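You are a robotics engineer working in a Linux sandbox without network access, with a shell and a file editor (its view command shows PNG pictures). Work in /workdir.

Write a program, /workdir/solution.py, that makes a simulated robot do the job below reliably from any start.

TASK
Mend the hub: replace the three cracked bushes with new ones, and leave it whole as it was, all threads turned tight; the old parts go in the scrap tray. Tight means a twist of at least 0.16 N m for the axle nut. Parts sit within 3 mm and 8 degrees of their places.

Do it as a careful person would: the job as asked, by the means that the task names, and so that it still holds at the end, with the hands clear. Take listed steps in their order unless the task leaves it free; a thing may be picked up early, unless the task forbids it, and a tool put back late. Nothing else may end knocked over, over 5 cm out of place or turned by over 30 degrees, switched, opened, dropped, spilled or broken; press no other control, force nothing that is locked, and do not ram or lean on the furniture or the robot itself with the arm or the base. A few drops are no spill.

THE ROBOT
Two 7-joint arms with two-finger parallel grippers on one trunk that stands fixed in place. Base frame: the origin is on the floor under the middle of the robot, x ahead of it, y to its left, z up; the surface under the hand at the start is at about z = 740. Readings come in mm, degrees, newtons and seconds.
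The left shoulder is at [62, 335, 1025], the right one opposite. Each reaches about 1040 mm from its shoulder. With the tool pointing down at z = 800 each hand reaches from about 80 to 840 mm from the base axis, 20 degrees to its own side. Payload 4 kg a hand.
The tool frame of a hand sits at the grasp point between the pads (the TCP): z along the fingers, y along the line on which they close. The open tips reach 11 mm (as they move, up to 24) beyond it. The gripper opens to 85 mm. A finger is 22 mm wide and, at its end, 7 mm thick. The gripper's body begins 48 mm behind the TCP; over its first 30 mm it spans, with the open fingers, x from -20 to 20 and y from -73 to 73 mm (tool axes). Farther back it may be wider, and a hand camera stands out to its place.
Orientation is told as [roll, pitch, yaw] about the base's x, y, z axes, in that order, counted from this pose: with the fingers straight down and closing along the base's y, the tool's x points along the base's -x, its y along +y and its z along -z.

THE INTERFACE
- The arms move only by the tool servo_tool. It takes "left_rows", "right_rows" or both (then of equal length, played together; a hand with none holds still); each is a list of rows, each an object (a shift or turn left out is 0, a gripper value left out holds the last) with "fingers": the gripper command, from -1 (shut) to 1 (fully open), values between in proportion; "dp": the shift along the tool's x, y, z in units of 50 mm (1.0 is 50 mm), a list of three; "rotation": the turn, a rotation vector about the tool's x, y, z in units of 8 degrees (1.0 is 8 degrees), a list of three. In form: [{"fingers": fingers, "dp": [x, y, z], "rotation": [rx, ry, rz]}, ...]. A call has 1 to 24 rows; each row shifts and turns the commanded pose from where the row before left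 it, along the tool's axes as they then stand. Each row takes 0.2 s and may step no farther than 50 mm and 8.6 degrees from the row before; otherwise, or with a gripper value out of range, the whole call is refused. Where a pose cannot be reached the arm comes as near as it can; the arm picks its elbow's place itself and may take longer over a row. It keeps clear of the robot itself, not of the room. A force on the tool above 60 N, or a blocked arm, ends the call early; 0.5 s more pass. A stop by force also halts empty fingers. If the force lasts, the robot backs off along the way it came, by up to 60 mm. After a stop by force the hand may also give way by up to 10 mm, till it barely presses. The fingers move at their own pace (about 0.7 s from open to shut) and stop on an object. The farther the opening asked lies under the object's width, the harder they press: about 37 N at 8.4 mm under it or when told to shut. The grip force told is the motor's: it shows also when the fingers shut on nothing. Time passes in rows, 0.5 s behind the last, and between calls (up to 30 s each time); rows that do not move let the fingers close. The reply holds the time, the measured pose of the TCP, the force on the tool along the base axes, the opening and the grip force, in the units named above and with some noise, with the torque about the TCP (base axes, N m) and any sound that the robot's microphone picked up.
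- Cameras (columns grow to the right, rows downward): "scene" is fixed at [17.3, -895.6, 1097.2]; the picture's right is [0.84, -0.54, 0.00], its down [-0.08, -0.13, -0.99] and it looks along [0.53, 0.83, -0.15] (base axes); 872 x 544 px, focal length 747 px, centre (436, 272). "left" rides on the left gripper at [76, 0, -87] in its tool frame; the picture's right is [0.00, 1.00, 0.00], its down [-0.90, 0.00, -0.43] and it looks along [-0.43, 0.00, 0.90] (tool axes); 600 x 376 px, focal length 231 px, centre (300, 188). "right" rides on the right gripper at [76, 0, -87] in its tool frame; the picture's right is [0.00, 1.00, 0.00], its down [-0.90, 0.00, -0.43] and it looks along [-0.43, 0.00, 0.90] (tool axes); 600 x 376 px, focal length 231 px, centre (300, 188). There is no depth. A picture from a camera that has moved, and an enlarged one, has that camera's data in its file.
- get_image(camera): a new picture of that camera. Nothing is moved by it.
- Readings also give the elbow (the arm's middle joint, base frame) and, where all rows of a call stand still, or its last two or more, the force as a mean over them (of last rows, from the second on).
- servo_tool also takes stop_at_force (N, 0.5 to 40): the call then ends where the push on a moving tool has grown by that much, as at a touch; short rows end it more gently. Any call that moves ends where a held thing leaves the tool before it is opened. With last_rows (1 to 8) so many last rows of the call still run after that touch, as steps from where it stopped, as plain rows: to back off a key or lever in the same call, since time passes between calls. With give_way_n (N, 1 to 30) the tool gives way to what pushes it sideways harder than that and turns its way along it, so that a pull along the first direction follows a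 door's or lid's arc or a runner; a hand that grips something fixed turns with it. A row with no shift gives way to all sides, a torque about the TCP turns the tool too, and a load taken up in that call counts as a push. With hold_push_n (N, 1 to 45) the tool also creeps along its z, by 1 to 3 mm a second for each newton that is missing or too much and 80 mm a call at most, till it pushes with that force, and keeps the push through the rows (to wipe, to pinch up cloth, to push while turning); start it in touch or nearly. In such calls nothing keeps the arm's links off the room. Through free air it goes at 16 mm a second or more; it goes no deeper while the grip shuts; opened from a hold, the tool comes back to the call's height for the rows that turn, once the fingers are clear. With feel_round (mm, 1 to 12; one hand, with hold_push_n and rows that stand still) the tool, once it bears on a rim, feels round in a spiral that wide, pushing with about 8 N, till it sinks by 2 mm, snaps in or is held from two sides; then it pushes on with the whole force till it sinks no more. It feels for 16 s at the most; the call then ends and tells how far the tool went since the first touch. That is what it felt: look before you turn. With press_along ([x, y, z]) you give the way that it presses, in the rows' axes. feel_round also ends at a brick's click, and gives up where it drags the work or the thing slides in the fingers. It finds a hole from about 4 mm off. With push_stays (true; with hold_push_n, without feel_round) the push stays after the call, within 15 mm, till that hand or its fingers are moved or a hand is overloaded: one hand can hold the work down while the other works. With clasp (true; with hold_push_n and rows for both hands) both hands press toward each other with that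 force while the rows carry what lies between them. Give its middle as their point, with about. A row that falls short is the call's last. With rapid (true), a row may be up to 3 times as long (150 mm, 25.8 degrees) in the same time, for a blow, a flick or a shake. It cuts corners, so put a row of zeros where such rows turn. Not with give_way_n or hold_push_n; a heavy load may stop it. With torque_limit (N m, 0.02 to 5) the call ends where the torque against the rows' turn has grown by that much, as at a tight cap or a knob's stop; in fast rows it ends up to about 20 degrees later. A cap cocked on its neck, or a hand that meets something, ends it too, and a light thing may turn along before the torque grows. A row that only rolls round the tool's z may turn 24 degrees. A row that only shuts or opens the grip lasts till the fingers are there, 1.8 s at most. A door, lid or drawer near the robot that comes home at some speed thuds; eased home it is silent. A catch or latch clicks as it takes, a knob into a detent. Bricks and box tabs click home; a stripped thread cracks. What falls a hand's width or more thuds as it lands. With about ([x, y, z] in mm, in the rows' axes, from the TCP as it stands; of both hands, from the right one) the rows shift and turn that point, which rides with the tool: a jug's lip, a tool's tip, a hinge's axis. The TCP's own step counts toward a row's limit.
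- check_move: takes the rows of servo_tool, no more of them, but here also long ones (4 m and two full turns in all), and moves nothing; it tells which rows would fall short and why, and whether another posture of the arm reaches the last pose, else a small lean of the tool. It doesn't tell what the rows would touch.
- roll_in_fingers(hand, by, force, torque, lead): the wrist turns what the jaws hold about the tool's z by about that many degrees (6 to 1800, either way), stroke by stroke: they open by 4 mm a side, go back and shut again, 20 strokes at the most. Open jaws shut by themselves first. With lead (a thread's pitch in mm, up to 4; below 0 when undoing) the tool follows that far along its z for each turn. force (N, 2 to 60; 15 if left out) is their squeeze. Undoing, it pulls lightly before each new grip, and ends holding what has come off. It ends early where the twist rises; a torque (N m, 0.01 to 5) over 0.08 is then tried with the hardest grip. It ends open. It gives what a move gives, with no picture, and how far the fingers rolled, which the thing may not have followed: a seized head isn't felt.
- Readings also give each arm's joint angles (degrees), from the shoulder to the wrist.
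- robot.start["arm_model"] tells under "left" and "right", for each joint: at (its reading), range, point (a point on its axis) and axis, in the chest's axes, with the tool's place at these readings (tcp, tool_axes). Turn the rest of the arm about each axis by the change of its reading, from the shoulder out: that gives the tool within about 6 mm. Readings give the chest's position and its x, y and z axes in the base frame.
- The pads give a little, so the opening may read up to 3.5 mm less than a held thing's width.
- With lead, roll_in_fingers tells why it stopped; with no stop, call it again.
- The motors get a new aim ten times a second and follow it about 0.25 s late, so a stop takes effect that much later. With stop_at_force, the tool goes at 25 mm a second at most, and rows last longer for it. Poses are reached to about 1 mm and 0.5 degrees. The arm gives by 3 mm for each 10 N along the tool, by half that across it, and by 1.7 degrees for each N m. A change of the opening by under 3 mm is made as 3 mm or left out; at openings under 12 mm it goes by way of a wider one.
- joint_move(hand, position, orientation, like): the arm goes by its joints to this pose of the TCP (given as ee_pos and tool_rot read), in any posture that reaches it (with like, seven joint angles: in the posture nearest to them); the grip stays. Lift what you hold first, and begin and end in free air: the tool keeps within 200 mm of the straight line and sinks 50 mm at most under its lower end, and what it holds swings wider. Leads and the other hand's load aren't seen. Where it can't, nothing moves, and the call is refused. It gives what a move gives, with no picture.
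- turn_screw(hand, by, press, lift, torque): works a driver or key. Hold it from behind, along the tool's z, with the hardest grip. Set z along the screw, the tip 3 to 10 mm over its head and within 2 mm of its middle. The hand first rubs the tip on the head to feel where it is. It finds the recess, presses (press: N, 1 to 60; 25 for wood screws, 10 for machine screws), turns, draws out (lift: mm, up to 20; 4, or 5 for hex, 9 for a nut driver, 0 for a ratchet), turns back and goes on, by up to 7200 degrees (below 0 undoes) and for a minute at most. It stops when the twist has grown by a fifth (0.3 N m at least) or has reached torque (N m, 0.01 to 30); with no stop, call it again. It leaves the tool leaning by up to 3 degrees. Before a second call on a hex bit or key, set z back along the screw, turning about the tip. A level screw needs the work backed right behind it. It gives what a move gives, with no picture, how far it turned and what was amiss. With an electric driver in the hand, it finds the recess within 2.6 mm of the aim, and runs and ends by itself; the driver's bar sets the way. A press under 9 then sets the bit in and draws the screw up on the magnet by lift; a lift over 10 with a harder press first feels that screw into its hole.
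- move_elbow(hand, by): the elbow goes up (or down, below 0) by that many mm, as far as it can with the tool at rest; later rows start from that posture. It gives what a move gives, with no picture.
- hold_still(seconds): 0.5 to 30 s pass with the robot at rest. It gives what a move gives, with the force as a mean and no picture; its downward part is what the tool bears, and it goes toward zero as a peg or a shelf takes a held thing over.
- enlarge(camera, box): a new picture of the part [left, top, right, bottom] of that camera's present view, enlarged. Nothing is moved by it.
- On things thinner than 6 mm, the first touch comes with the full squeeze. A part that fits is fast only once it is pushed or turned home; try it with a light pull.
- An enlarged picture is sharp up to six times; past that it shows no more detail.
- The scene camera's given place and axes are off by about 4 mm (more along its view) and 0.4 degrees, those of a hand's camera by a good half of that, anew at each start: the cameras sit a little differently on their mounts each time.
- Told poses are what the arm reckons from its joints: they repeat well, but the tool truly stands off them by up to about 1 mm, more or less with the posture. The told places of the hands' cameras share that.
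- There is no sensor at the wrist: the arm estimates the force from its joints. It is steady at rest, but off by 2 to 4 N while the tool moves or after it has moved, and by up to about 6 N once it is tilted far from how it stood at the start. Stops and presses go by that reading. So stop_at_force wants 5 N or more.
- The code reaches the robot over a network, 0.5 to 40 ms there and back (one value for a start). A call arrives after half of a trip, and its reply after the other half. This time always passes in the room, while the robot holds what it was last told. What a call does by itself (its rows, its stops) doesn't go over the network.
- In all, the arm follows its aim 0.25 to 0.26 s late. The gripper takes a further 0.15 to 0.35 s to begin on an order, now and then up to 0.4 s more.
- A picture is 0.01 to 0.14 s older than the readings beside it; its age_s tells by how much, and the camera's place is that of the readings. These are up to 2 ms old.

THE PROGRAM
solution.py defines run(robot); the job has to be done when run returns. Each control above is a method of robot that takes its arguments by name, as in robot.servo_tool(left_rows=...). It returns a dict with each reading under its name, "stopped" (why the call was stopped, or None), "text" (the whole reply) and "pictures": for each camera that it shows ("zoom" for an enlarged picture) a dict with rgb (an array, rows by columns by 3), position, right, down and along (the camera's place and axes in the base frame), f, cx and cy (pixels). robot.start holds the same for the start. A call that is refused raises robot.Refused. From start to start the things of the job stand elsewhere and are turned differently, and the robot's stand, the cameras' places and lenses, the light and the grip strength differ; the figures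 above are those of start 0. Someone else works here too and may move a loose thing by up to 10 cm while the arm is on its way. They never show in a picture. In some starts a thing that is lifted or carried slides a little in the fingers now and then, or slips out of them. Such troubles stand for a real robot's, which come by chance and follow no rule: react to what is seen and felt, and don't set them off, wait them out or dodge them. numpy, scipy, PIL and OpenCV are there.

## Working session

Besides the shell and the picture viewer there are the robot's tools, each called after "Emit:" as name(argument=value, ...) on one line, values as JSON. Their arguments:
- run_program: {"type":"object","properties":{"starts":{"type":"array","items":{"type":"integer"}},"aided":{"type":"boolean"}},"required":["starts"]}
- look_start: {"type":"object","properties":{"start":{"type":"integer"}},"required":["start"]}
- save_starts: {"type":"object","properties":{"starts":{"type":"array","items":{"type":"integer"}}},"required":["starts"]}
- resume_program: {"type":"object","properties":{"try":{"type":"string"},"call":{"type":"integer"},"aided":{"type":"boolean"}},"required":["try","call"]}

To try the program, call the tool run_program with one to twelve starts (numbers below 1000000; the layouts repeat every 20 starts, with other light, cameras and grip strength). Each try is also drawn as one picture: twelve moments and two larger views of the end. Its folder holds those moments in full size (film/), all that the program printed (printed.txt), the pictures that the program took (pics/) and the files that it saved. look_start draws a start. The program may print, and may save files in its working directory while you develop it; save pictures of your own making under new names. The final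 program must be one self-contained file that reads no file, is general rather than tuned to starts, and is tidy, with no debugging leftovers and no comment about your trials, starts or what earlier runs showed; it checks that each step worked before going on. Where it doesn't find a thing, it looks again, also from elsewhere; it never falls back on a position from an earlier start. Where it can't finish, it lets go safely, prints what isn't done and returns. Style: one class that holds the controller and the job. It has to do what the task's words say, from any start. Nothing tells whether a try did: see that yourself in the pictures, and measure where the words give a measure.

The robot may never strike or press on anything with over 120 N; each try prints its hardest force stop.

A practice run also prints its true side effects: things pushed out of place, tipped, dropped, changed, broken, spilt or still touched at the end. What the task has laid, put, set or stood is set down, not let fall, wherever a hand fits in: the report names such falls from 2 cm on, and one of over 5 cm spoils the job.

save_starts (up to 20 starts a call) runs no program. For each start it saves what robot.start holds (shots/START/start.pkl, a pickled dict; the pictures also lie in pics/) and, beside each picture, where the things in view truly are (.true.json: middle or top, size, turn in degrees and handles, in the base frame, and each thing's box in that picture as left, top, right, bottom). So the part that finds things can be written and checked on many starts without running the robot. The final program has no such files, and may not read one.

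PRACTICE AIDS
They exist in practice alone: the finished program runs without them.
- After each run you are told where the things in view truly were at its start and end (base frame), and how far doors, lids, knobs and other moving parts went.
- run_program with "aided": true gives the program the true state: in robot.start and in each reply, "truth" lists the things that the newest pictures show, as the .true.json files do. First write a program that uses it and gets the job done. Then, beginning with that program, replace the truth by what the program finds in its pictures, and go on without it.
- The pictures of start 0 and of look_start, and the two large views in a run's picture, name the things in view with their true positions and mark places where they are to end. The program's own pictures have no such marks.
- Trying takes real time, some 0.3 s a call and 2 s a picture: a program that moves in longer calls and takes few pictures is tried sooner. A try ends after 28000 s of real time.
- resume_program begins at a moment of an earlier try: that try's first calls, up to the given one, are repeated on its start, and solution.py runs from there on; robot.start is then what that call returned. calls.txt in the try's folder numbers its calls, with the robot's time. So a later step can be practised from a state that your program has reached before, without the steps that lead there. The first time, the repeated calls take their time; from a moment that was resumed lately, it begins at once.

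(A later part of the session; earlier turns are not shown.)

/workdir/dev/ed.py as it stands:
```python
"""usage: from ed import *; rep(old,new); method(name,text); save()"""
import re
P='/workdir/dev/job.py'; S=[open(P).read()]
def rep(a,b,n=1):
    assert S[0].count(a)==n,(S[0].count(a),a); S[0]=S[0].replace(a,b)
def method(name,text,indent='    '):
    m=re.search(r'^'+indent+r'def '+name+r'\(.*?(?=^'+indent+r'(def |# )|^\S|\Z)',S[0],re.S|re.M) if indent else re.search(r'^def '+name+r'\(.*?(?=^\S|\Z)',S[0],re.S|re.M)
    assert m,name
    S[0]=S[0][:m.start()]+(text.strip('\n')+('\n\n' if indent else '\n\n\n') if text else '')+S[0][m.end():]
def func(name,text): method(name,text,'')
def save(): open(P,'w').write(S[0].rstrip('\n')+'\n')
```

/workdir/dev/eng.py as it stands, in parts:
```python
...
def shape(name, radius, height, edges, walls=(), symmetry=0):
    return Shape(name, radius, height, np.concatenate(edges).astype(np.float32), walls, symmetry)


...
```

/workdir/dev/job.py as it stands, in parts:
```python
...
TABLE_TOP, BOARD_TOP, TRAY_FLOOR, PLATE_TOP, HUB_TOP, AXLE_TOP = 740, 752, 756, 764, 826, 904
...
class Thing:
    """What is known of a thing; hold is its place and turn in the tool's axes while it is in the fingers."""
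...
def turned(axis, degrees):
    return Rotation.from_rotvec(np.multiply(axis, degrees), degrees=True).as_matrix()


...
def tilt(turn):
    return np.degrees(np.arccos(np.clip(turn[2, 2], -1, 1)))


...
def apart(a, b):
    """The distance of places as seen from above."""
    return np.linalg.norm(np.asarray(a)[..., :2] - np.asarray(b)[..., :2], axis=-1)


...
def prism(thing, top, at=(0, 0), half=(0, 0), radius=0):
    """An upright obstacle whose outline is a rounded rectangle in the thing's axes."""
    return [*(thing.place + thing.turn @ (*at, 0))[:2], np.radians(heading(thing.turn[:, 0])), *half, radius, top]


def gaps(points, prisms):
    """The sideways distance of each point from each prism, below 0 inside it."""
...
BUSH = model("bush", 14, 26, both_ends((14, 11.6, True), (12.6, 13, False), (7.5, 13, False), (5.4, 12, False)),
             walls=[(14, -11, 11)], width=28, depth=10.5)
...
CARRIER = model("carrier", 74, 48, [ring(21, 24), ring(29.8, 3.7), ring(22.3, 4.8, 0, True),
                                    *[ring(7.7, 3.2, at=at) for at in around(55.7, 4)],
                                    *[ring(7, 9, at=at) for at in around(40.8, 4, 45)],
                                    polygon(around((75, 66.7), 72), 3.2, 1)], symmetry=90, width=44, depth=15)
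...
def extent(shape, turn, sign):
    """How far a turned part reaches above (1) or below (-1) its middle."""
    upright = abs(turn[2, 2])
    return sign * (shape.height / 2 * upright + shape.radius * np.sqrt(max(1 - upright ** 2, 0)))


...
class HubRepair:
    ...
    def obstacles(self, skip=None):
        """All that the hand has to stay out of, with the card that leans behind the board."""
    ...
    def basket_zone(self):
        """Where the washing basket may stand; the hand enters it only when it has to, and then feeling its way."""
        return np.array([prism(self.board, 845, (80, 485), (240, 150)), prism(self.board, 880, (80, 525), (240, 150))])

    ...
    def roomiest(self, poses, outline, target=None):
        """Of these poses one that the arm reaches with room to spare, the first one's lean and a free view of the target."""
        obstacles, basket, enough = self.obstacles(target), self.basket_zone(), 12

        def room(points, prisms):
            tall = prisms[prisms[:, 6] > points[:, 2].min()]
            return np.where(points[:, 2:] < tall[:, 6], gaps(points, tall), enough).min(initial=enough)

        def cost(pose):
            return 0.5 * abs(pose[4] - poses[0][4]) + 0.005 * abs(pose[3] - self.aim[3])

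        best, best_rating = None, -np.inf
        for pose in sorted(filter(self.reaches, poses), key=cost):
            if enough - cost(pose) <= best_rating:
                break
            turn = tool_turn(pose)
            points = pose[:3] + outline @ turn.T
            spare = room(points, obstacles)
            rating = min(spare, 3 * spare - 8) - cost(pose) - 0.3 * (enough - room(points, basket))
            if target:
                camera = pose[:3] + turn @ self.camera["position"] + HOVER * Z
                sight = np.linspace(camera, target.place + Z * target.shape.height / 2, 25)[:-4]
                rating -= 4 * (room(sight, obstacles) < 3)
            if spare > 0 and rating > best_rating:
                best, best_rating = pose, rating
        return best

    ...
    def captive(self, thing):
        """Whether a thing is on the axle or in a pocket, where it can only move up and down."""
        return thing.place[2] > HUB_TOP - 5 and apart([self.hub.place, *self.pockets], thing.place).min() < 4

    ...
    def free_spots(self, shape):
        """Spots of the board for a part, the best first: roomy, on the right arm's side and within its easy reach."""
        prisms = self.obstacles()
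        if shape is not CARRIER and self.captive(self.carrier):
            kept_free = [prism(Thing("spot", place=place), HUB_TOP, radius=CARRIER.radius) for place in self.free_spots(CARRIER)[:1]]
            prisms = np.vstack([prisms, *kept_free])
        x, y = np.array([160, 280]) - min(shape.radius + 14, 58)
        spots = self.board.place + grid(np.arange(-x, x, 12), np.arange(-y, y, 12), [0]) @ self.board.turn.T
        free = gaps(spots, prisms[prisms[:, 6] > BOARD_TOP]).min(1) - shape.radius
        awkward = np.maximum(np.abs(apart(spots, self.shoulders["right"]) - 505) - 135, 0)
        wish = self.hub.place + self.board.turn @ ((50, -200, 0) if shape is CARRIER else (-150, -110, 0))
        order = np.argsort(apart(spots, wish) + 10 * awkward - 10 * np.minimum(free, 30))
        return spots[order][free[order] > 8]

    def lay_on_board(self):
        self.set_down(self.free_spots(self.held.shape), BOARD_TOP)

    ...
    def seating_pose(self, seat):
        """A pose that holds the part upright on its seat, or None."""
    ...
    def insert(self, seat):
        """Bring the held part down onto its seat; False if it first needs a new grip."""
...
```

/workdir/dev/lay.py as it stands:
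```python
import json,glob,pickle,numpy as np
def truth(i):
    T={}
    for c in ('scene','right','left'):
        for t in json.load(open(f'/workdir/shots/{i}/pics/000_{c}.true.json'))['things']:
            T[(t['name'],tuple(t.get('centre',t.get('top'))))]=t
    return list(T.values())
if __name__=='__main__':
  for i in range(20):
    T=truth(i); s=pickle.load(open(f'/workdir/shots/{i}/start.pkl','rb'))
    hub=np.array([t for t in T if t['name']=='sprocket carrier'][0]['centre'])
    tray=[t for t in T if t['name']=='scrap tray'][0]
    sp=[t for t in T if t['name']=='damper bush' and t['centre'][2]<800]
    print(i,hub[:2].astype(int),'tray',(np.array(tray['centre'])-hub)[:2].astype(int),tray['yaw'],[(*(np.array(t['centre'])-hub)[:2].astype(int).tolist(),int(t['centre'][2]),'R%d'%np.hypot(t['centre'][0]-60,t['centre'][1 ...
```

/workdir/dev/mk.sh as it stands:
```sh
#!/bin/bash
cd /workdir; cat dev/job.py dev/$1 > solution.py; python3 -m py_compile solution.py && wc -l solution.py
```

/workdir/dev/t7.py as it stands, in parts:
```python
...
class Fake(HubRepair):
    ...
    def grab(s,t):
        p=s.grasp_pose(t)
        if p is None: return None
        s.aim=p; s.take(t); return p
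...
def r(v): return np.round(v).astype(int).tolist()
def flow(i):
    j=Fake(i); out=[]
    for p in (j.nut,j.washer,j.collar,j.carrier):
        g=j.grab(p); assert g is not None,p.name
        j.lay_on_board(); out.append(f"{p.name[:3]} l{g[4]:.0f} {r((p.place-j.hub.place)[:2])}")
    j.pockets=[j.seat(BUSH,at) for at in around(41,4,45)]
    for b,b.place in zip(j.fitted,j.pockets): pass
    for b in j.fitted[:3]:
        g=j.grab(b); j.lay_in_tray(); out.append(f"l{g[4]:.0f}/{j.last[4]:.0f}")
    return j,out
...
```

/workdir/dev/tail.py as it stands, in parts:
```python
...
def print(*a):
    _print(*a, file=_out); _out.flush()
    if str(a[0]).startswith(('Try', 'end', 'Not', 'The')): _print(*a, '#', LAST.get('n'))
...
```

```bash
cd /workdir/dev; cat > /tmp/e3.py <<'EOF'
import sys; sys.path.insert(0,'/workdir/dev')
from ed import *
rep('''        prisms = self.obstacles()
        if shape is not CARRIER and self.captive(self.carrier):
            kept_free = [prism(Thing("spot", place=place), HUB_TOP, radius=CARRIER.radius) for place in self.free_spots(CARRIER)[:1]]
            prisms = np.vstack([prisms, *kept_free])
''','''        kept_free = [prism(self.hub, HUB_TOP, radius=112 - shape.radius / 2)]
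        if shape is not CARRIER and self.captive(self.carrier):
            kept_free += [prism(Thing("spot", place=place), HUB_TOP, radius=CARRIER.radius) for place in self.free_spots(CARRIER)[:1]]
        prisms = np.vstack([self.obstacles(), *kept_free])
''')
save()
EOF
python3 /tmp/e3.py; python3 t7.py
```

```text
0 [453, -195] nut l0 [57, 142]; was l0 [96, -107]; col l0 [-160, 153]; car l0 [29, -210]; l0/0; l0/0; l0/0; S l0/0; S l0/0; S l0/0; car l0/0; col l0/0; was l0/0; nut l0/0 0.6s
1 [453, -145] nut l0 [-147, 94]; was l0 [-24, 157]; col l0 [104, -99]; car l0 [41, -198]; l0/0; l0/0; l0/0; S l0/0; S l0/0; S l0/0; car l0/0; col l0/0; was l0/0; nut l0/0 0.6s
2 [503, -145] nut l0 [-75, -134]; was l0 [-72, -239]; col l0 [-148, 45]; car l0 [41, -198]; l0/0; l0/0; l0/0; S l0/0; S l0/0; S l0/0; car l0/0; col l0/0; was l0/0; nut l0/0 0.6s
3 [453, -95] nut l0 [-147, 46]; was l0 [-36, -131]; col l0 [-124, 93]; car l0 [41, -222]; l0/0; l0/0; l0/0; S l0/0; S l0/0; S l0/0; car l0/0; col l0/0; was l-8/-8; nut l0/0 0.6s
4 [553, -95] nut l0 [-147, -98]; was l0 [-132, -155]; col l0 [-76, -135]; car l0 [41, -198]; l0/0; l0/0; l0/0; S l8/8; S l8/8; S l0/0; car l0/0; col l0/0; was l0/0; nut l0/0 0.5s
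5 [503, -45] nut l0 [-123, -98]; was l0 [-96, -155]; col l0 [-76, -207]; car l0 [41, -198]; l0/0; l0/0; l0/0; S l0/0; S l-30 up [-145, 48] l55 t0 l0/0; S l-30 up [-145, 48] l55 t0 l0/0; car l0/0; col l0/0; was l0/0; nut l0/0 0.6s
6 [453, 5] nut l0 [-99, -110]; was l0 [-132, -71]; col l0 [-64, -147]; car l0 [41, -198]; l0/0; l0/0; l0/0; S l0/0; S l0/0; S l0/0; car l0/0; col l0/0; was l0/0; nut l0/0 0.6s
7 [453, -195] nut l0 [-27, 154]; was l0 [36, 157]; col l0 [104, -99]; car l0 [41, -198]; l0/0; l0/0; l0/0; S l0/0; S l0/0; S l-30 up [95, 120] l55 t0 l0/0; car l0/0; col l0/0; was l0/0; nut l0/0 0.6s
8 [503, -45] nut l0 [-123, -98]; was l0 [-96, -155]; col l0 [-76, -207]; car l0 [41, -198]; l0/0; l0/0; l0/0; S l-8/-8; S l0/0; S l0/0; car l0/0; col l0/0; was l0/0; nut l0/0 0.6s
9 [503, -45] nut l0 [-123, -98]; was l0 [-96, -155]; col l0 [-76, -207]; car l0 [41, -198]; l0/0; l0/0; l0/0; S l0/0; S l16/16; S l0/0; car l0/0; col l0/0; was l0/0; nut l0/0 0.6s
10 [453, -95] nut l0 [-147, 46]; was l0 [-36, -131]; col l0 [-124, 93]; car l0 [41, -222]; l0/0; l0/0; l0/0; S l0/0; S l0/0; S l0/0; car l0/0; col l0/0; was l8/8; nut l0/0 0.6s
11 [503, -145] nut l0 [-75, -134]; was l0 [-72, -239]; col l0 [-148, 57]; car l0 [41, -198]; l0/0; l0/0; l0/0; S l0/0; S l0/0; S l0/0; car l0/0; col l0/0; was l0/0; nut l0/0 0.5s
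12 [503, -45] nut l0 [-123, -98]; was l0 [-96, -155]; col l0 [-76, -207]; car l0 [41, -198]; l0/0; l0/0; l0/0; S l8/8; S l0/0; S l0/0; car l0/0; col l0/0; was l0/0; nut l0/0 0.5s
13 [453, -95] nut l0 [-147, 46]; was l0 [-36, -131]; col l0 [-124, 93]; car l0 [41, -222]; l0/0; l0/0; l0/0; S l0/0; S l-30 up [-13, 180] l55 t0 l0/0; S l0/0; car l0/0; col l0/0; was l8/8; nut l0/0 0.7s
14 [503, -45] nut l0 [-123, -98]; was l0 [-96, -155]; col l0 [-76, -207]; car l0 [41, -198]; l0/0; l0/0; l0/0; S l0/0; S l0/0; S l0/0; car l0/0; col l0/0; was l0/0; nut l0/0 0.6s
15 [603, -145] nut l0 [-147, -110]; was l0 [-156, -167]; col l0 [-100, -135]; car l0 [41, -198]; l0/0; l0/0; l0/0; S l-30 up [-97, -192] l55 t0 l0/0; S l0/0; S l-16/-16; car l0/0; col l0/0; was l0/0; nut l0/0 0.6s
16 [453, -95] nut l0 [-147, 46]; was l0 [-36, -131]; col l0 [-124, 93]; car l0 [41, -222]; l0/0; l0/0; l0/0; S l0/0; S l0/0; S l0/0; car l0/0; col l0/0; was l8/8; nut l0/0 0.6s
17 [503, -145] nut l0 [-75, -134]; was l0 [-72, -239]; col l0 [-148, 45]; car l0 [41, -198]; l0/0; l0/0; l0/0; S l0/0; S l0/0; S l0/0; car l0/0; col l0/0; was l0/0; nut l0/0 0.6s
18 [503, -145] nut l0 [-75, -134]; was l0 [-72, -239]; col l0 [-148, 45]; car l0 [41, -198]; l0/0; l0/0; l0/0; S l0/0; S l-30 up [-73, -180] l55 t0 l0/0; S l-30 up [-73, -180] l55 t0 l0/0; car l0/0; col l0/0; was l0/0; nut l0/0 0.6s
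19 [453, -95] nut l0 [-147, 46]; was l0 [-36, -131]; col l0 [-124, 93]; car l0 [41, -222]; l0/0; l0/0; l0/0; S l-20 up [-1, 156] l55 t0 l0/0; S l0/0; S l0/0; car l0/0; col l0/0; was l8/8; nut l0/0 0.7s
```

```bash
cd /workdir/dev; cat > /tmp/e4.py <<'EOF'
import sys; sys.path.insert(0,'/workdir/dev')
from ed import *
rep('''        def cost(pose):
''','''        def worth(spare):
            return min(3 * spare - 8, spare / 2 + 2)

        def cost(pose):
''')
rep("if enough - cost(pose) <= best_rating:","if worth(enough) - cost(pose) <= best_rating:")
rep("rating = min(spare, 3 * spare - 8) - cost(pose)","rating = worth(spare) - cost(pose)")
save()
EOF
python3 /tmp/e4.py; cat > t8.py <<'EOF'
from t7 import *
import copy, collections
rng=np.random.default_rng(int(sys.argv[1])); C=collections.Counter()
for i in range(20):
    j,_=flow(i)
    for trial in range(14):
        t=(j.spares*2+j.stack)[rng.integers(10)]
        saved=[(p.place.copy(),p.turn.copy()) for p in j.parts]
        if t in j.stack:
            for p,pk in zip(j.spares,j.pockets): p.place,p.turn=pk,LEVEL
            for p in j.stack[:j.stack.index(t)]: p.place,p.turn=j.seat(p.shape),LEVEL
        for _ in range(100):
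            a=rng.uniform(0,2*np.pi); q=t.place+rng.uniform(30,100)*np.array([np.cos(a),np.sin(a),0])
            ob=np.vstack([j.obstacles(t),j.basket_zone()[:1]]); ob=ob[ob[:,6]>753]
            rel=np.abs(q-j.board.place)[:2]-(160,280)
            on=rel.max()<-t.shape.radius*0.7; off=rel.max()>t.shape.radius
            if gaps(q[None],ob).min()>t.shape.radius+4 and (on or off and t.place[2]<756): break
        else: q=None
        if q is not None:
            t.place=np.array([*q[:2],(752 if on else 740)-extent(t.shape,t.turn,-1)]); t.turn=turned(Z,rng.uniform(-30,30))@t.turn
            seat=j.pockets[0] if t.shape is BUSH else j.seat(t.shape)+10*Z*(t is j.nut)
            log=f"{i} {t.name} at {r(t.place)} rel {r((t.place-j.hub.place)[:2])} R{apart(t.place,j.shoulders['right']):.0f} tilt {tilt(t.turn):.0f}"; ok=False
            for k in range(3):
                g=j.grab(t)
                if g is None: log+=' NOGRASP'; break
                log+=f' l{g[4]:.0f}'
                if j.seating_pose(seat) is not None: ok=True; break
                try: j.lay_on_board(); log+=f' up(l{j.last[4]:.0f} t{tilt(t.turn):.0f})'
                except RuntimeError as e: log+=' NOSPOT'; break
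            C[ok,k]+=1
            if not ok or k>1 or g is not None and ' l4' in log or ' l5' in log: print('ok ' if ok else 'BAD',log)
            j.held=None
        for p,(a,b) in zip(j.parts,saved): p.place,p.turn=a,b
print(C)
EOF
python3 t8.py 1
```

```text
BAD 5 new bush at [443, 252, 754] rel [-60, 297] R697 tilt 90 NOGRASP
ok  5 new bush at [551, 263, 754] rel [48, 308] R770 tilt 90 l15 up(l55 t90) l-30 up(l55 t0) l0
BAD 10 nut at [359, -87, 758] rel [-94, 8] R385 tilt 0 NOGRASP
ok  13 new bush at [423, 212, 754] rel [-30, 307] R652 tilt 90 l15 up(l55 t90) l-30 up(l55 t0) l0
ok  13 washer at [357, -157, 754] rel [-96, -62] R343 tilt 0 l52 up(l52 t0) l0
BAD 13 new bush at [583, 219, 754] rel [130, 314] R758 tilt 90 NOGRASP
ok  15 new bush at [671, 98, 766] rel [68, 243] R746 tilt 90 l15 up(l0 t90) l-30 up(l55 t0) l0
BAD 15 new bush at [726, 152, 754] rel [123, 297] R822 tilt 90 NOGRASP
ok  15 new bush at [596, 169, 754] rel [-7, 314] R732 tilt 90 l15 up(l0 t90) l-30 up(l55 t0) l0
ok  16 nut at [360, -58, 758] rel [-93, 37] R405 tilt 0 l40 up(l40 t0) l0
ok  18 new bush at [456, 160, 754] rel [-47, 305] R629 tilt 90 l15 up(l55 t90) l-20 up(l55 t0) l0
ok  18 new bush at [465, 105, 766] rel [-38, 250] R594 tilt 90 l0 up(l0 t90) l-10 up(l55 t0) l0
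ok  18 new bush at [550, 159, 754] rel [47, 304] R693 tilt 90 l15 up(l55 t90) l-30 up(l55 t0) l0
ok  19 nut at [360, -52, 758] rel [-93, 43] R410 tilt 0 l40 up(l40 t0) l0
Counter({(True, 0): 253, (True, 1): 16, (True, 2): 7, (False, 0): 4})
```

```bash
cd /workdir/dev; cat cfg.py; ./mk.sh tail.py; cat show.sh; df -h /workdir | tail -1; du -sh ../runs
```

```text
1179 solution.py
#!/bin/bash
# show.sh RUN [from-step] [to-step]
sed -n "/^== ${2:-0} /,/^== ${3:-99} /p" /workdir/runs/$1*/dev.txt | awk '/ gauge /{g=$0; next} /^      hold/{if(g)print g; g=""} {print}' | grep -v "spot#.*\[\]" | sed 's/\.0\b//g; s/^ *//; s/, / /g; s/ | true-err/ E/; s/ tyaw.*//' | cut -c1-${4:-150}
/dev/vda        252G  2.4G   79G   3% /
662M	../runs
```

Emit:
run_program(starts=[40,41,42,45,47,49,53,58], aided=true)

```text
start 40: the program ran to its end; ended at 569 s after 355 calls; force stops 0; side effects: none; picture: runs/028_start40/film.png
truly, at the start (base frame, mm): damper bush middle [487.0, 70.0, 765.0], turned -179.0 degrees; damper bush middle [460.0, -26.0, 765.0], turned -30.0 degrees; damper bush middle [559.0, -257.0, 765.0], turned -97.0 degrees; sprocket carrier middle [453.0, -195.0, 844.0], turned -90.0 degrees; axle collar middle [453.0, -195.0, 876.0], turned -90.0 degrees; thick washer middle [453.0, -195.0, 886.0], turned -90.0 degrees; axle nut middle [453.0, -195.0, 894.0], turned -90.0 degrees; scrap top [378.0, -7.0, 756.0], turned -89.0 degrees; rear hub middle [453.0, -195.0, 828.0], turned -90.0 degrees; scrap tray middle [378.0, -7.0, 767.0], turned -89.0 degrees; rear hub board middle [428.0, -195.0, 750.0], turned -90.0 degrees
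truly, at the end (base frame, mm): damper bush middle [424.0, -166.0, 825.0], turned -104.0 degrees; damper bush middle [482.0, -224.0, 825.0], turned -75.0 degrees; damper bush middle [482.0, -166.0, 825.0], turned -158.0 degrees; sprocket carrier middle [453.0, -195.0, 844.0], turned -90.0 degrees; axle collar middle [454.0, -194.0, 876.0], turned -119.0 degrees; thick washer middle [453.0, -194.0, 886.0], turned -90.0 degrees; axle nut middle [453.0, -195.0, 894.0], turned 124.0 degrees; cracked bush middle [379.0, -6.0, 769.0], turned -135.0 degrees; cracked bush middle [378.0, 30.0, 769.0], turned -45.0 degrees; cracked bush middle [379.0, -43.0, 769.0], turned -120.0 degrees; scrap top [378.0, -7.0, 756.0], turned -89.0 degrees; rear hub middle [453.0, -195.0, 828.0], turned -90.0 degrees; rear hub board middle [428.0, -195.0, 750.0], turned -90.0 degrees; scrap tray middle [378.0, -7.0, 767.0], turned -89.0 degrees; rear hub leaflet middle [750.0, -211.0, 873.0], turned -81.0 degrees
The hub is mended. # 355
end call 355 t 568.9 real 510 # 355

start 41: the program ran to its end; ended at 620 s after 358 calls; force stops 0; side effects: none; picture: runs/028_start41/film.png
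truly, at the start (base frame, mm): damper bush middle [473.0, 73.0, 765.0], turned 53.0 degrees; damper bush middle [445.0, 131.0, 765.0], turned 138.0 degrees; damper bush middle [342.0, -101.0, 765.0], turned 66.0 degrees; sprocket carrier middle [453.0, -145.0, 844.0], turned -90.0 degrees; axle collar middle [453.0, -145.0, 876.0], turned -90.0 degrees; thick washer middle [453.0, -145.0, 886.0], turned -90.0 degrees; axle nut middle [453.0, -145.0, 894.0], turned -90.0 degrees; scrap top [333.0, 50.0, 756.0], turned -90.0 degrees; scrap tray middle [333.0, 50.0, 767.0], turned -90.0 degrees; rear hub middle [453.0, -145.0, 828.0], turned -90.0 degrees
truly, at the end (base frame, mm): damper bush middle [481.0, -174.0, 825.0], turned 39.0 degrees; damper bush middle [423.0, -115.0, 825.0], turned 168.0 degrees; damper bush middle [481.0, -116.0, 825.0], turned -8.0 degrees; sprocket carrier middle [453.0, -145.0, 844.0], turned -90.0 degrees; axle collar middle [453.0, -145.0, 876.0], turned -125.0 degrees; thick washer middle [453.0, -145.0, 886.0], turned -92.0 degrees; axle nut middle [452.0, -145.0, 894.0], turned 68.0 degrees; cracked bush middle [333.0, 51.0, 769.0], turned -135.0 degrees; cracked bush middle [333.0, 14.0, 769.0], turned -45.0 degrees; cracked bush middle [332.0, 89.0, 769.0], turned -119.0 degrees; scrap top [333.0, 50.0, 756.0], turned -90.0 degrees; rear hub middle [452.0, -145.0, 828.0], turned -90.0 degrees; rear hub board middle [428.0, -145.0, 750.0], turned -90.0 degrees; scrap tray middle [333.0, 50.0, 767.0], turned -90.0 degrees; rear hub leaflet middle [710.0, -108.0, 873.0], turned -91.0 degrees
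The hub is mended. # 358
end call 358 t 620.1 real 574 # 358

start 42: the program ran to its end; ended at 616 s after 368 calls; force stops 0; side effects: none; picture: runs/028_start42/film.png
truly, at the start (base frame, mm): damper bush middle [514.0, 161.0, 753.0], turned 132.0 degrees; damper bush middle [571.0, 78.0, 765.0], turned -46.0 degrees; damper bush middle [556.0, -24.0, 765.0], turned -36.0 degrees; sprocket carrier middle [503.0, -145.0, 844.0], turned -90.0 degrees; axle collar middle [503.0, -145.0, 876.0], turned -90.0 degrees; thick washer middle [503.0, -145.0, 886.0], turned -90.0 degrees; axle nut middle [503.0, -145.0, 894.0], turned -90.0 degrees; cracked bush middle [532.0, -116.0, 825.0], turned -90.0 degrees; cracked bush middle [474.0, -116.0, 825.0], turned -90.0 degrees; scrap top [408.0, 5.0, 756.0], turned -7.0 degrees; rear hub middle [503.0, -145.0, 828.0], turned -90.0 degrees; rear hub board middle [478.0, -145.0, 750.0], turned -90.0 degrees; scrap tray middle [408.0, 5.0, 767.0], turned -7.0 degrees
truly, at the end (base frame, mm): damper bush middle [533.0, -175.0, 825.0], turned 177.0 degrees; damper bush middle [475.0, -116.0, 825.0], turned -121.0 degrees; damper bush middle [533.0, -116.0, 825.0], turned 9.0 degrees; sprocket carrier middle [504.0, -146.0, 844.0], turned -90.0 degrees; axle collar middle [504.0, -145.0, 876.0], turned -90.0 degrees; thick washer middle [504.0, -145.0, 886.0], turned -136.0 degrees; axle nut middle [504.0, -145.0, 894.0], turned 109.0 degrees; cracked bush middle [409.0, 4.0, 769.0], turned -75.0 degrees; cracked bush middle [373.0, 7.0, 769.0], turned -136.0 degrees; cracked bush middle [447.0, 1.0, 769.0], turned -45.0 degrees; scrap top [409.0, 5.0, 756.0], turned -7.0 degrees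; rear hub middle [504.0, -145.0, 828.0], turned -90.0 degrees; rear hub board middle [479.0, -145.0, 750.0], turned -90.0 degrees; scrap tray middle [409.0, 5.0, 767.0], turned -7.0 degrees; rear hub leaflet middle [803.0, -186.0, 873.0], turned -101.0 degrees
The hub is mended. # 368
end call 368 t 615.9 real 588 # 368

start 45: the program ran to its end; ended at 729 s after 403 calls; force stops 0; side effects: none; picture: runs/028_start45/film.png
truly, at the start (base frame, mm): damper bush middle [503.0, 188.0, 765.0], turned 94.0 degrees; damper bush middle [497.0, 267.0, 754.0], turned 5.0 degrees; damper bush middle [584.0, 263.0, 754.0], turned 1.0 degrees; sprocket carrier middle [503.0, -45.0, 844.0], turned -90.0 degrees; axle collar middle [503.0, -45.0, 876.0], turned -90.0 degrees; thick washer middle [503.0, -45.0, 886.0], turned -90.0 degrees; axle nut middle [503.0, -45.0, 894.0], turned -90.0 degrees; scrap top [383.0, 150.0, 756.0], turned -90.0 degrees; rear hub middle [503.0, -45.0, 828.0], turned -90.0 degrees; rear hub board middle [478.0, -45.0, 750.0], turned -90.0 degrees; scrap tray middle [383.0, 150.0, 767.0], turned -90.0 degrees
truly, at the end (base frame, mm): damper bush middle [533.0, -16.0, 825.0], turned 64.0 degrees; damper bush middle [533.0, -74.0, 825.0], turned -32.0 degrees; damper bush middle [475.0, -16.0, 825.0], turned 41.0 degrees; sprocket carrier middle [504.0, -45.0, 844.0], turned -90.0 degrees; axle collar middle [504.0, -45.0, 876.0], turned -120.0 degrees; thick washer middle [504.0, -45.0, 886.0], turned -105.0 degrees; axle nut middle [504.0, -45.0, 894.0], turned 121.0 degrees; cracked bush middle [384.0, 151.0, 769.0], turned -134.0 degrees; cracked bush middle [382.0, 189.0, 769.0], turned -45.0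 degrees; cracked bush middle [384.0, 114.0, 769.0], turned -120.0 degrees; scrap top [384.0, 150.0, 756.0], turned -90.0 degrees; rear hub middle [504.0, -45.0, 828.0], turned -90.0 degrees; rear hub board middle [478.0, -45.0, 750.0], turned -90.0 degrees; scrap tray middle [384.0, 150.0, 767.0], turned -90.0 degrees; rear hub leaflet middle [770.0, 42.0, 873.0], turned -95.0 degrees
The hub is mended. # 403
end call 403 t 728.8 real 626 # 403

start 47: the program ran to its end; ended at 630 s after 378 calls; force stops 0; side effects: none; picture: runs/028_start47/film.png
truly, at the start (base frame, mm): damper bush middle [579.0, -164.0, 765.0], turned -158.0 degrees; damper bush middle [539.0, -70.0, 765.0], turned -46.0 degrees; damper bush middle [461.0, 113.0, 754.0], turned 178.0 degrees; sprocket carrier middle [453.0, -195.0, 844.0], turned -90.0 degrees; axle collar middle [453.0, -195.0, 876.0], turned -90.0 degrees; thick washer middle [453.0, -195.0, 886.0], turned -90.0 degrees; axle nut middle [453.0, -195.0, 894.0], turned -90.0 degrees; cracked bush middle [482.0, -166.0, 825.0], turned -90.0 degrees; cracked bush middle [424.0, -166.0, 825.0], turned -90.0 degrees; scrap top [333.0, 0.0, 756.0], turned -90.0 degrees; rear hub leaflet middle [742.0, -137.0, 873.0], turned -96.0 degrees; rear hub middle [453.0, -195.0, 828.0], turned -90.0 degrees; scrap tray middle [333.0, 0.0, 767.0], turned -90.0 degrees; rear hub board middle [428.0, -195.0, 750.0], turned -90.0 degrees; blue work shirt middle [660.0, 297.0, 788.0], its own corners (two of the hem, then the upper outer ends) [[633.0, 387.0, 748.0], [681.0, 290.0, 746.0], [516.0, 349.0, 756.0], [705.0, 376.0, 745.0]], the middle of its top edge [649.0, 181.0, 748.0], 12% lying open; orange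 washing basket middle [639.0, 284.0, 782.0], turned -79.0 degrees
truly, at the end (base frame, mm): damper bush middle [482.0, -166.0, 825.0], turned 97.0 degrees; damper bush middle [424.0, -166.0, 825.0], turned 29.0 degrees; damper bush middle [482.0, -224.0, 825.0], turned -82.0 degrees; sprocket carrier middle [454.0, -195.0, 844.0], turned -90.0 degrees; axle collar middle [454.0, -195.0, 876.0], turned -90.0 degrees; thick washer middle [454.0, -195.0, 886.0], turned -90.0 degrees; axle nut middle [453.0, -195.0, 894.0], turned 105.0 degrees; cracked bush middle [334.0, 0.0, 769.0], turned -135.0 degrees; cracked bush middle [334.0, 39.0, 769.0], turned -45.0 degrees; cracked bush middle [334.0, -36.0, 769.0], turned -120.0 degrees; scrap top [333.0, 0.0, 756.0], turned -90.0 degrees; rear hub middle [453.0, -195.0, 828.0], turned -90.0 degrees; rear hub board middle [428.0, -195.0, 750.0], turned -90.0 degrees; scrap tray middle [333.0, 0.0, 767.0], turned -90.0 degrees; rear hub leaflet middle [742.0, -137.0, 873.0], turned -96.0 degrees
The hub is mended. # 378
end call 378 t 629.8 real 597 # 378

start 49: the program ran to its end; ended at 627 s after 356 calls; force stops 0; side effects: none; picture: runs/028_start49/film.png
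truly, at the start (base frame, mm): damper bush middle [572.0, 91.0, 765.0], turned 47.0 degrees; damper bush middle [602.0, 197.0, 765.0], turned -168.0 degrees; damper bush middle [611.0, -116.0, 765.0], turned 119.0 degrees; sprocket carrier middle [503.0, -45.0, 844.0], turned -90.0 degrees; axle collar middle [503.0, -45.0, 876.0], turned -90.0 degrees; thick washer middle [503.0, -45.0, 886.0], turned -90.0 degrees; axle nut middle [503.0, -45.0, 894.0], turned -90.0 degrees; scrap top [417.0, 125.0, 756.0], turned 127.0 degrees; rear hub middle [503.0, -45.0, 828.0], turned -90.0 degrees; scrap tray middle [417.0, 125.0, 767.0], turned 127.0 degrees; rear hub board middle [478.0, -45.0, 750.0], turned -90.0 degrees
truly, at the end (base frame, mm): damper bush middle [473.0, -16.0, 825.0], turned -2.0 degrees; damper bush middle [532.0, -16.0, 825.0], turned -79.0 degrees; sprocket carrier middle [502.0, -45.0, 844.0], turned -90.0 degrees; axle collar middle [503.0, -46.0, 876.0], turned -106.0 degrees; thick washer middle [502.0, -45.0, 886.0], turned -90.0 degrees; axle nut middle [502.0, -45.0, 894.0], turned 119.0 degrees; cracked bush middle [417.0, 123.0, 769.0], turned -90.0 degrees; cracked bush middle [394.0, 154.0, 769.0], turned 0.0 degrees; cracked bush middle [439.0, 95.0, 769.0], turned -105.0 degrees; scrap top [417.0, 125.0, 756.0], turned 127.0 degrees; rear hub middle [502.0, -45.0, 828.0], turned -90.0 degrees; rear hub board middle [478.0, -45.0, 750.0], turned -90.0 degrees; scrap tray middle [417.0, 125.0, 767.0], turned 127.0 degrees; rear hub leaflet middle [773.0, -21.0, 873.0], turned -90.0 degrees; blue work shirt middle [573.0, 498.0, 788.0], its own corners (two of the hem, then the upper outer ends) [[522.0, 578.0, 748.0], [595.0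, 498.0, 746.0], [420.0, 508.0, 756.0], [594.0, 587.0, 745.0]], the middle of its top edge [595.0, 384.0, 748.0], 12% lying open; orange washing basket middle [557.0, 480.0, 782.0], turned -63.0 degrees
Trying to fit new bush 2: the fingers missed the new bush # 204
The hub is mended. # 356
end call 356 t 627.0 real 586 # 356

start 53: the program ran to its end; ended at 671 s after 362 calls; force stops 0; side effects: none; picture: runs/028_start53/film.png
truly, at the start (base frame, mm): damper bush middle [423.0, 131.0, 765.0], turned -112.0 degrees; damper bush middle [497.0, 216.0, 754.0], turned 1.0 degrees; damper bush middle [460.0, 18.0, 765.0], turned -43.0 degrees; sprocket carrier middle [453.0, -95.0, 844.0], turned -90.0 degrees; axle collar middle [453.0, -95.0, 876.0], turned -90.0 degrees; thick washer middle [453.0, -95.0, 886.0], turned -90.0 degrees; axle nut middle [453.0, -95.0, 894.0], turned -90.0 degrees; cracked bush middle [482.0, -66.0, 825.0], turned -90.0 degrees; cracked bush middle [424.0, -66.0, 825.0], turned -90.0 degrees; scrap top [333.0, 100.0, 756.0], turned -90.0 degrees; rear hub middle [453.0, -95.0, 828.0], turned -90.0 degrees; scrap tray middle [333.0, 100.0, 767.0], turned -90.0 degrees; rear hub board middle [428.0, -95.0, 750.0], turned -90.0 degrees
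truly, at the end (base frame, mm): damper bush middle [483.0, -66.0, 825.0], turned 143.0 degrees; damper bush middle [483.0, -125.0, 825.0], turned 115.0 degrees; damper bush middle [425.0, -66.0, 825.0], turned 22.0 degrees; sprocket carrier middle [454.0, -96.0, 844.0], turned -90.0 degrees; axle collar middle [454.0, -95.0, 876.0], turned -105.0 degrees; thick washer middle [453.0, -95.0, 886.0], turned 30.0 degrees; axle nut middle [454.0, -95.0, 894.0], turned 134.0 degrees; cracked bush middle [333.0, 101.0, 769.0], turned -135.0 degrees; cracked bush middle [333.0, 64.0, 769.0], turned -45.0 degrees; cracked bush middle [334.0, 138.0, 769.0], turned -126.0 degrees; scrap top [333.0, 100.0, 756.0], turned -90.0 degrees; rear hub middle [454.0, -95.0, 828.0], turned -90.0 degrees; rear hub board middle [428.0, -95.0, 750.0], turned -90.0 degrees; scrap tray middle [333.0, 100.0, 767.0], turned -90.0 degrees; rear hub leaflet middle [722.0, -85.0, 873.0], turned -91.0 degrees
The hub is mended. # 362
end call 362 t 671.0 real 613 # 362

start 58: the program ran to its end; ended at 712 s after 409 calls; force stops 0; side effects: none; picture: runs/028_start58/film.png
truly, at the start (base frame, mm): damper bush middle [607.0, 91.0, 765.0], turned -14.0 degrees; damper bush middle [490.0, 164.0, 754.0], turned 179.0 degrees; damper bush middle [580.0, 165.0, 754.0], turned 179.0 degrees; sprocket carrier middle [503.0, -145.0, 844.0], turned -90.0 degrees; axle collar middle [503.0, -145.0, 876.0], turned -90.0 degrees; thick washer middle [503.0, -145.0, 886.0], turned -90.0 degrees; axle nut middle [503.0, -145.0, 894.0], turned -90.0 degrees; cracked bush middle [532.0, -116.0, 825.0], turned -90.0 degrees; cracked bush middle [474.0, -116.0, 825.0],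 turned -90.0 degrees; scrap top [383.0, 50.0, 756.0], turned -90.0 degrees; rear hub middle [503.0, -145.0, 828.0], turned -90.0 degrees; rear hub board middle [478.0, -145.0, 750.0], turned -90.0 degrees; scrap tray middle [383.0, 50.0, 767.0], turned -90.0 degrees
truly, at the end (base frame, mm): damper bush middle [532.0, -116.0, 825.0], turned -44.0 degrees; damper bush middle [533.0, -175.0, 825.0], turned -128.0 degrees; damper bush middle [475.0, -116.0, 825.0], turned -175.0 degrees; sprocket carrier middle [504.0, -146.0, 844.0], turned -90.0 degrees; axle collar middle [504.0, -146.0, 876.0], turned -121.0 degrees; thick washer middle [503.0, -145.0, 886.0], turned -136.0 degrees; axle nut middle [504.0, -145.0, 894.0], turned 112.0 degrees; cracked bush middle [383.0, 50.0, 769.0], turned -135.0 degrees; cracked bush middle [384.0, 86.0, 769.0], turned -45.0 degrees; cracked bush middle [383.0, 14.0, 769.0], turned -120.0 degrees; scrap top [383.0, 50.0, 756.0], turned -90.0 degrees; rear hub middle [504.0, -145.0, 828.0], turned -90.0 degrees; rear hub board middle [478.0, -145.0, 750.0], turned -90.0 degrees; scrap tray middle [383.0, 50.0, 767.0], turned -90.0 degrees; rear hub leaflet middle [778.0, -62.0, 873.0], turned -97.0 degrees
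Trying to see cracked bush 1 in the tray: the arm fell short # 397
The hub is mended. # 409
end call 409 t 711.6 real 613 # 409
```

```bash
cd /workdir/dev; cp job.py job_0140.py
python3 stats.py 028; for s in 40 41 42 45 47 49 53 58; do echo "-- $s"; grep -c touch ../runs/028_start$s/dev.txt; grep -E "feel_round" ../runs/028_start$s/trace.txt | cut -d' ' -f1 | tr '\n' ' '; echo; grep -E "^==" ../runs/028_start$s/dev.txt | awk '{printf "%s ", $(NF-4)}'; echo; grep -iE "thud|crack|click" ../runs/028_start$s/trace.txt | cut -c1-20 | head; done
```

```text
calibrate nut  24 score 0.87 028s47#15 0.94 err mean [ 0.4 -0.2  1.5] sd [2.  2.  2.2] max 6.7 028s41#15
find_hub board  FALSE 1 max score 0.52 028s41#4
find_hub board  15 score 0.62 028s41#4 0.8 err mean [ 2.  -0.5 -4. ] sd [1.5 1.8 0. ] max 6.6 028s45#4
find_tray tray  15 score 0.75 028s42#6 0.87 err mean [ 1.5 -1.3  0. ] sd [1.7 1.9 0. ] max 5.9 028s42#223
gauge bush  54 score 0.69 028s42#212 0.88 err mean [ 0.5 -0.3 -1. ] sd [0.8 0.9 0.3] max 2.8 028s53#210
gauge carrier  16 score 0.74 028s49#261 0.77 err mean [ 0.6 -0.  -0.3] sd [0.7 1.  0.4] max 2.2 028s42#272
gauge collar  16 score 0.89 028s47#302 0.94 err mean [ 0.4 -0.1 -1.3] sd [0.9 1.1 0.4] max 3.4 028s53#287
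gauge nut  16 score 0.83 028s49#320 1.01 err mean [ 0.6 -0.  -0.3] sd [0.9 0.9 0.3] max 2.3 028s53#328
gauge washer  16 score 0.9 028s53#66 0.96 err mean [ 0.3 -0.2 -0.7] sd [0.8 0.8 0.5] max 2.3 028s42#63
look_at bush free FALSE 1 max score 0.07 028s49#206
look_at bush free 73 score 0.75 028s47#370 0.85 err mean [ 0.5 -0.2  0. ] sd [1.  1.1 0. ] max 3.7 028s49#199
look_at bush hub 48 score 0.62 028s40#156 0.78 err mean [ 0.4 -0.2 -1. ] sd [0.9 1.  0.4] max 2.9 028s42#117
look_at bush lie 6 score 0.8 028s53#222 0.88 err mean [1.1 0.2 0. ] sd [0.7 1.1 0. ] max 2.7 028s53#222
look_at carrier free FALSE 1 max score 0.08 028s41#243
look_at carrier free 16 score 0.86 028s42#264 0.89 err mean [ 0.6 -0.3  0. ] sd [0.6 1.2 0. ] max 2.6 028s42#264
look_at carrier hub FALSE 1 max score 0.24 028s41#245
look_at carrier hub 24 score 0.77 028s45#94 0.79 err mean [ 0.5 -0.2 -0. ] sd [1.  1.  0.2] max 2.8 028s42#281
look_at collar free 16 score 0.87 028s41#96 0.9 err mean [0.7 0.  0. ] sd [0.7 1.  0. ] max 2.2 028s42#284
look_at collar hub 16 score 0.67 028s53#77 0.76 err mean [ 0.7 -0.1 -1.1] sd [1.  1.2 0.3] max 3.1 028s42#300
look_at nut free 16 score 0.9 028s41#313 0.96 err mean [ 0.5  0.  -0.2] sd [0.8 1.  0. ] max 2.4 028s53#54
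look_at nut hub 24 score 0.85 028s47#21 0.93 err mean [ 0.4 -0.2 -0.2] sd [0.8 1.1 0.3] max 2.5 028s42#21
look_at washer free 16 score 0.94 028s45#348 0.98 err mean [0.8 0.1 0. ] sd [0.7 1.  0. ] max 2.1 028s42#304
look_at washer hub 16 score 0.74 028s42#55 0.85 err mean [ 0.8 -0.2 -0.3] sd [1.  1.1 0.3] max 3.1 028s42#55
tray_stands tray  72 score 0.47 028s41#150 0.66 err mean [ 0.5 -0.1  0. ] sd [1.2 1.4 0. ] max 4.5 028s41#150
-- 40
14
242 318 
0 12 19 42 52 70 90 110 112 132 153 174 193 212 246 265 284 303 345 348 351 354 
-- 41
15
197 237 325 
0 12 19 44 54 72 96 117 119 139 160 181 202 221 241 272 291 310 348 351 354 357 
-- 42
14
196 216 335 
0 12 19 42 52 70 92 112 115 135 157 180 200 221 262 281 300 320 358 361 364 367 
-- 45
16
191 378 
0 12 19 42 52 70 92 111 114 134 155 176 195 234 306 325 344 363 393 396 399 402 
-- 47
15
268 345 
0 12 19 42 54 72 92 112 114 134 155 176 194 213 272 291 312 330 368 371 374 377 
-- 49
16
192 324 
0 12 19 44 54 72 92 112 115 136 156 177 197 232 251 270 289 309 346 349 352 355 
-- 53
17
194 214 253 332 
0 12 19 44 54 73 95 115 117 137 158 179 198 218 257 276 297 317 352 355 358 361 
-- 58
15
191 301 377 
0 12 19 42 52 70 92 112 114 134 155 176 195 233 305 324 343 362 396 402 405 408 
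```

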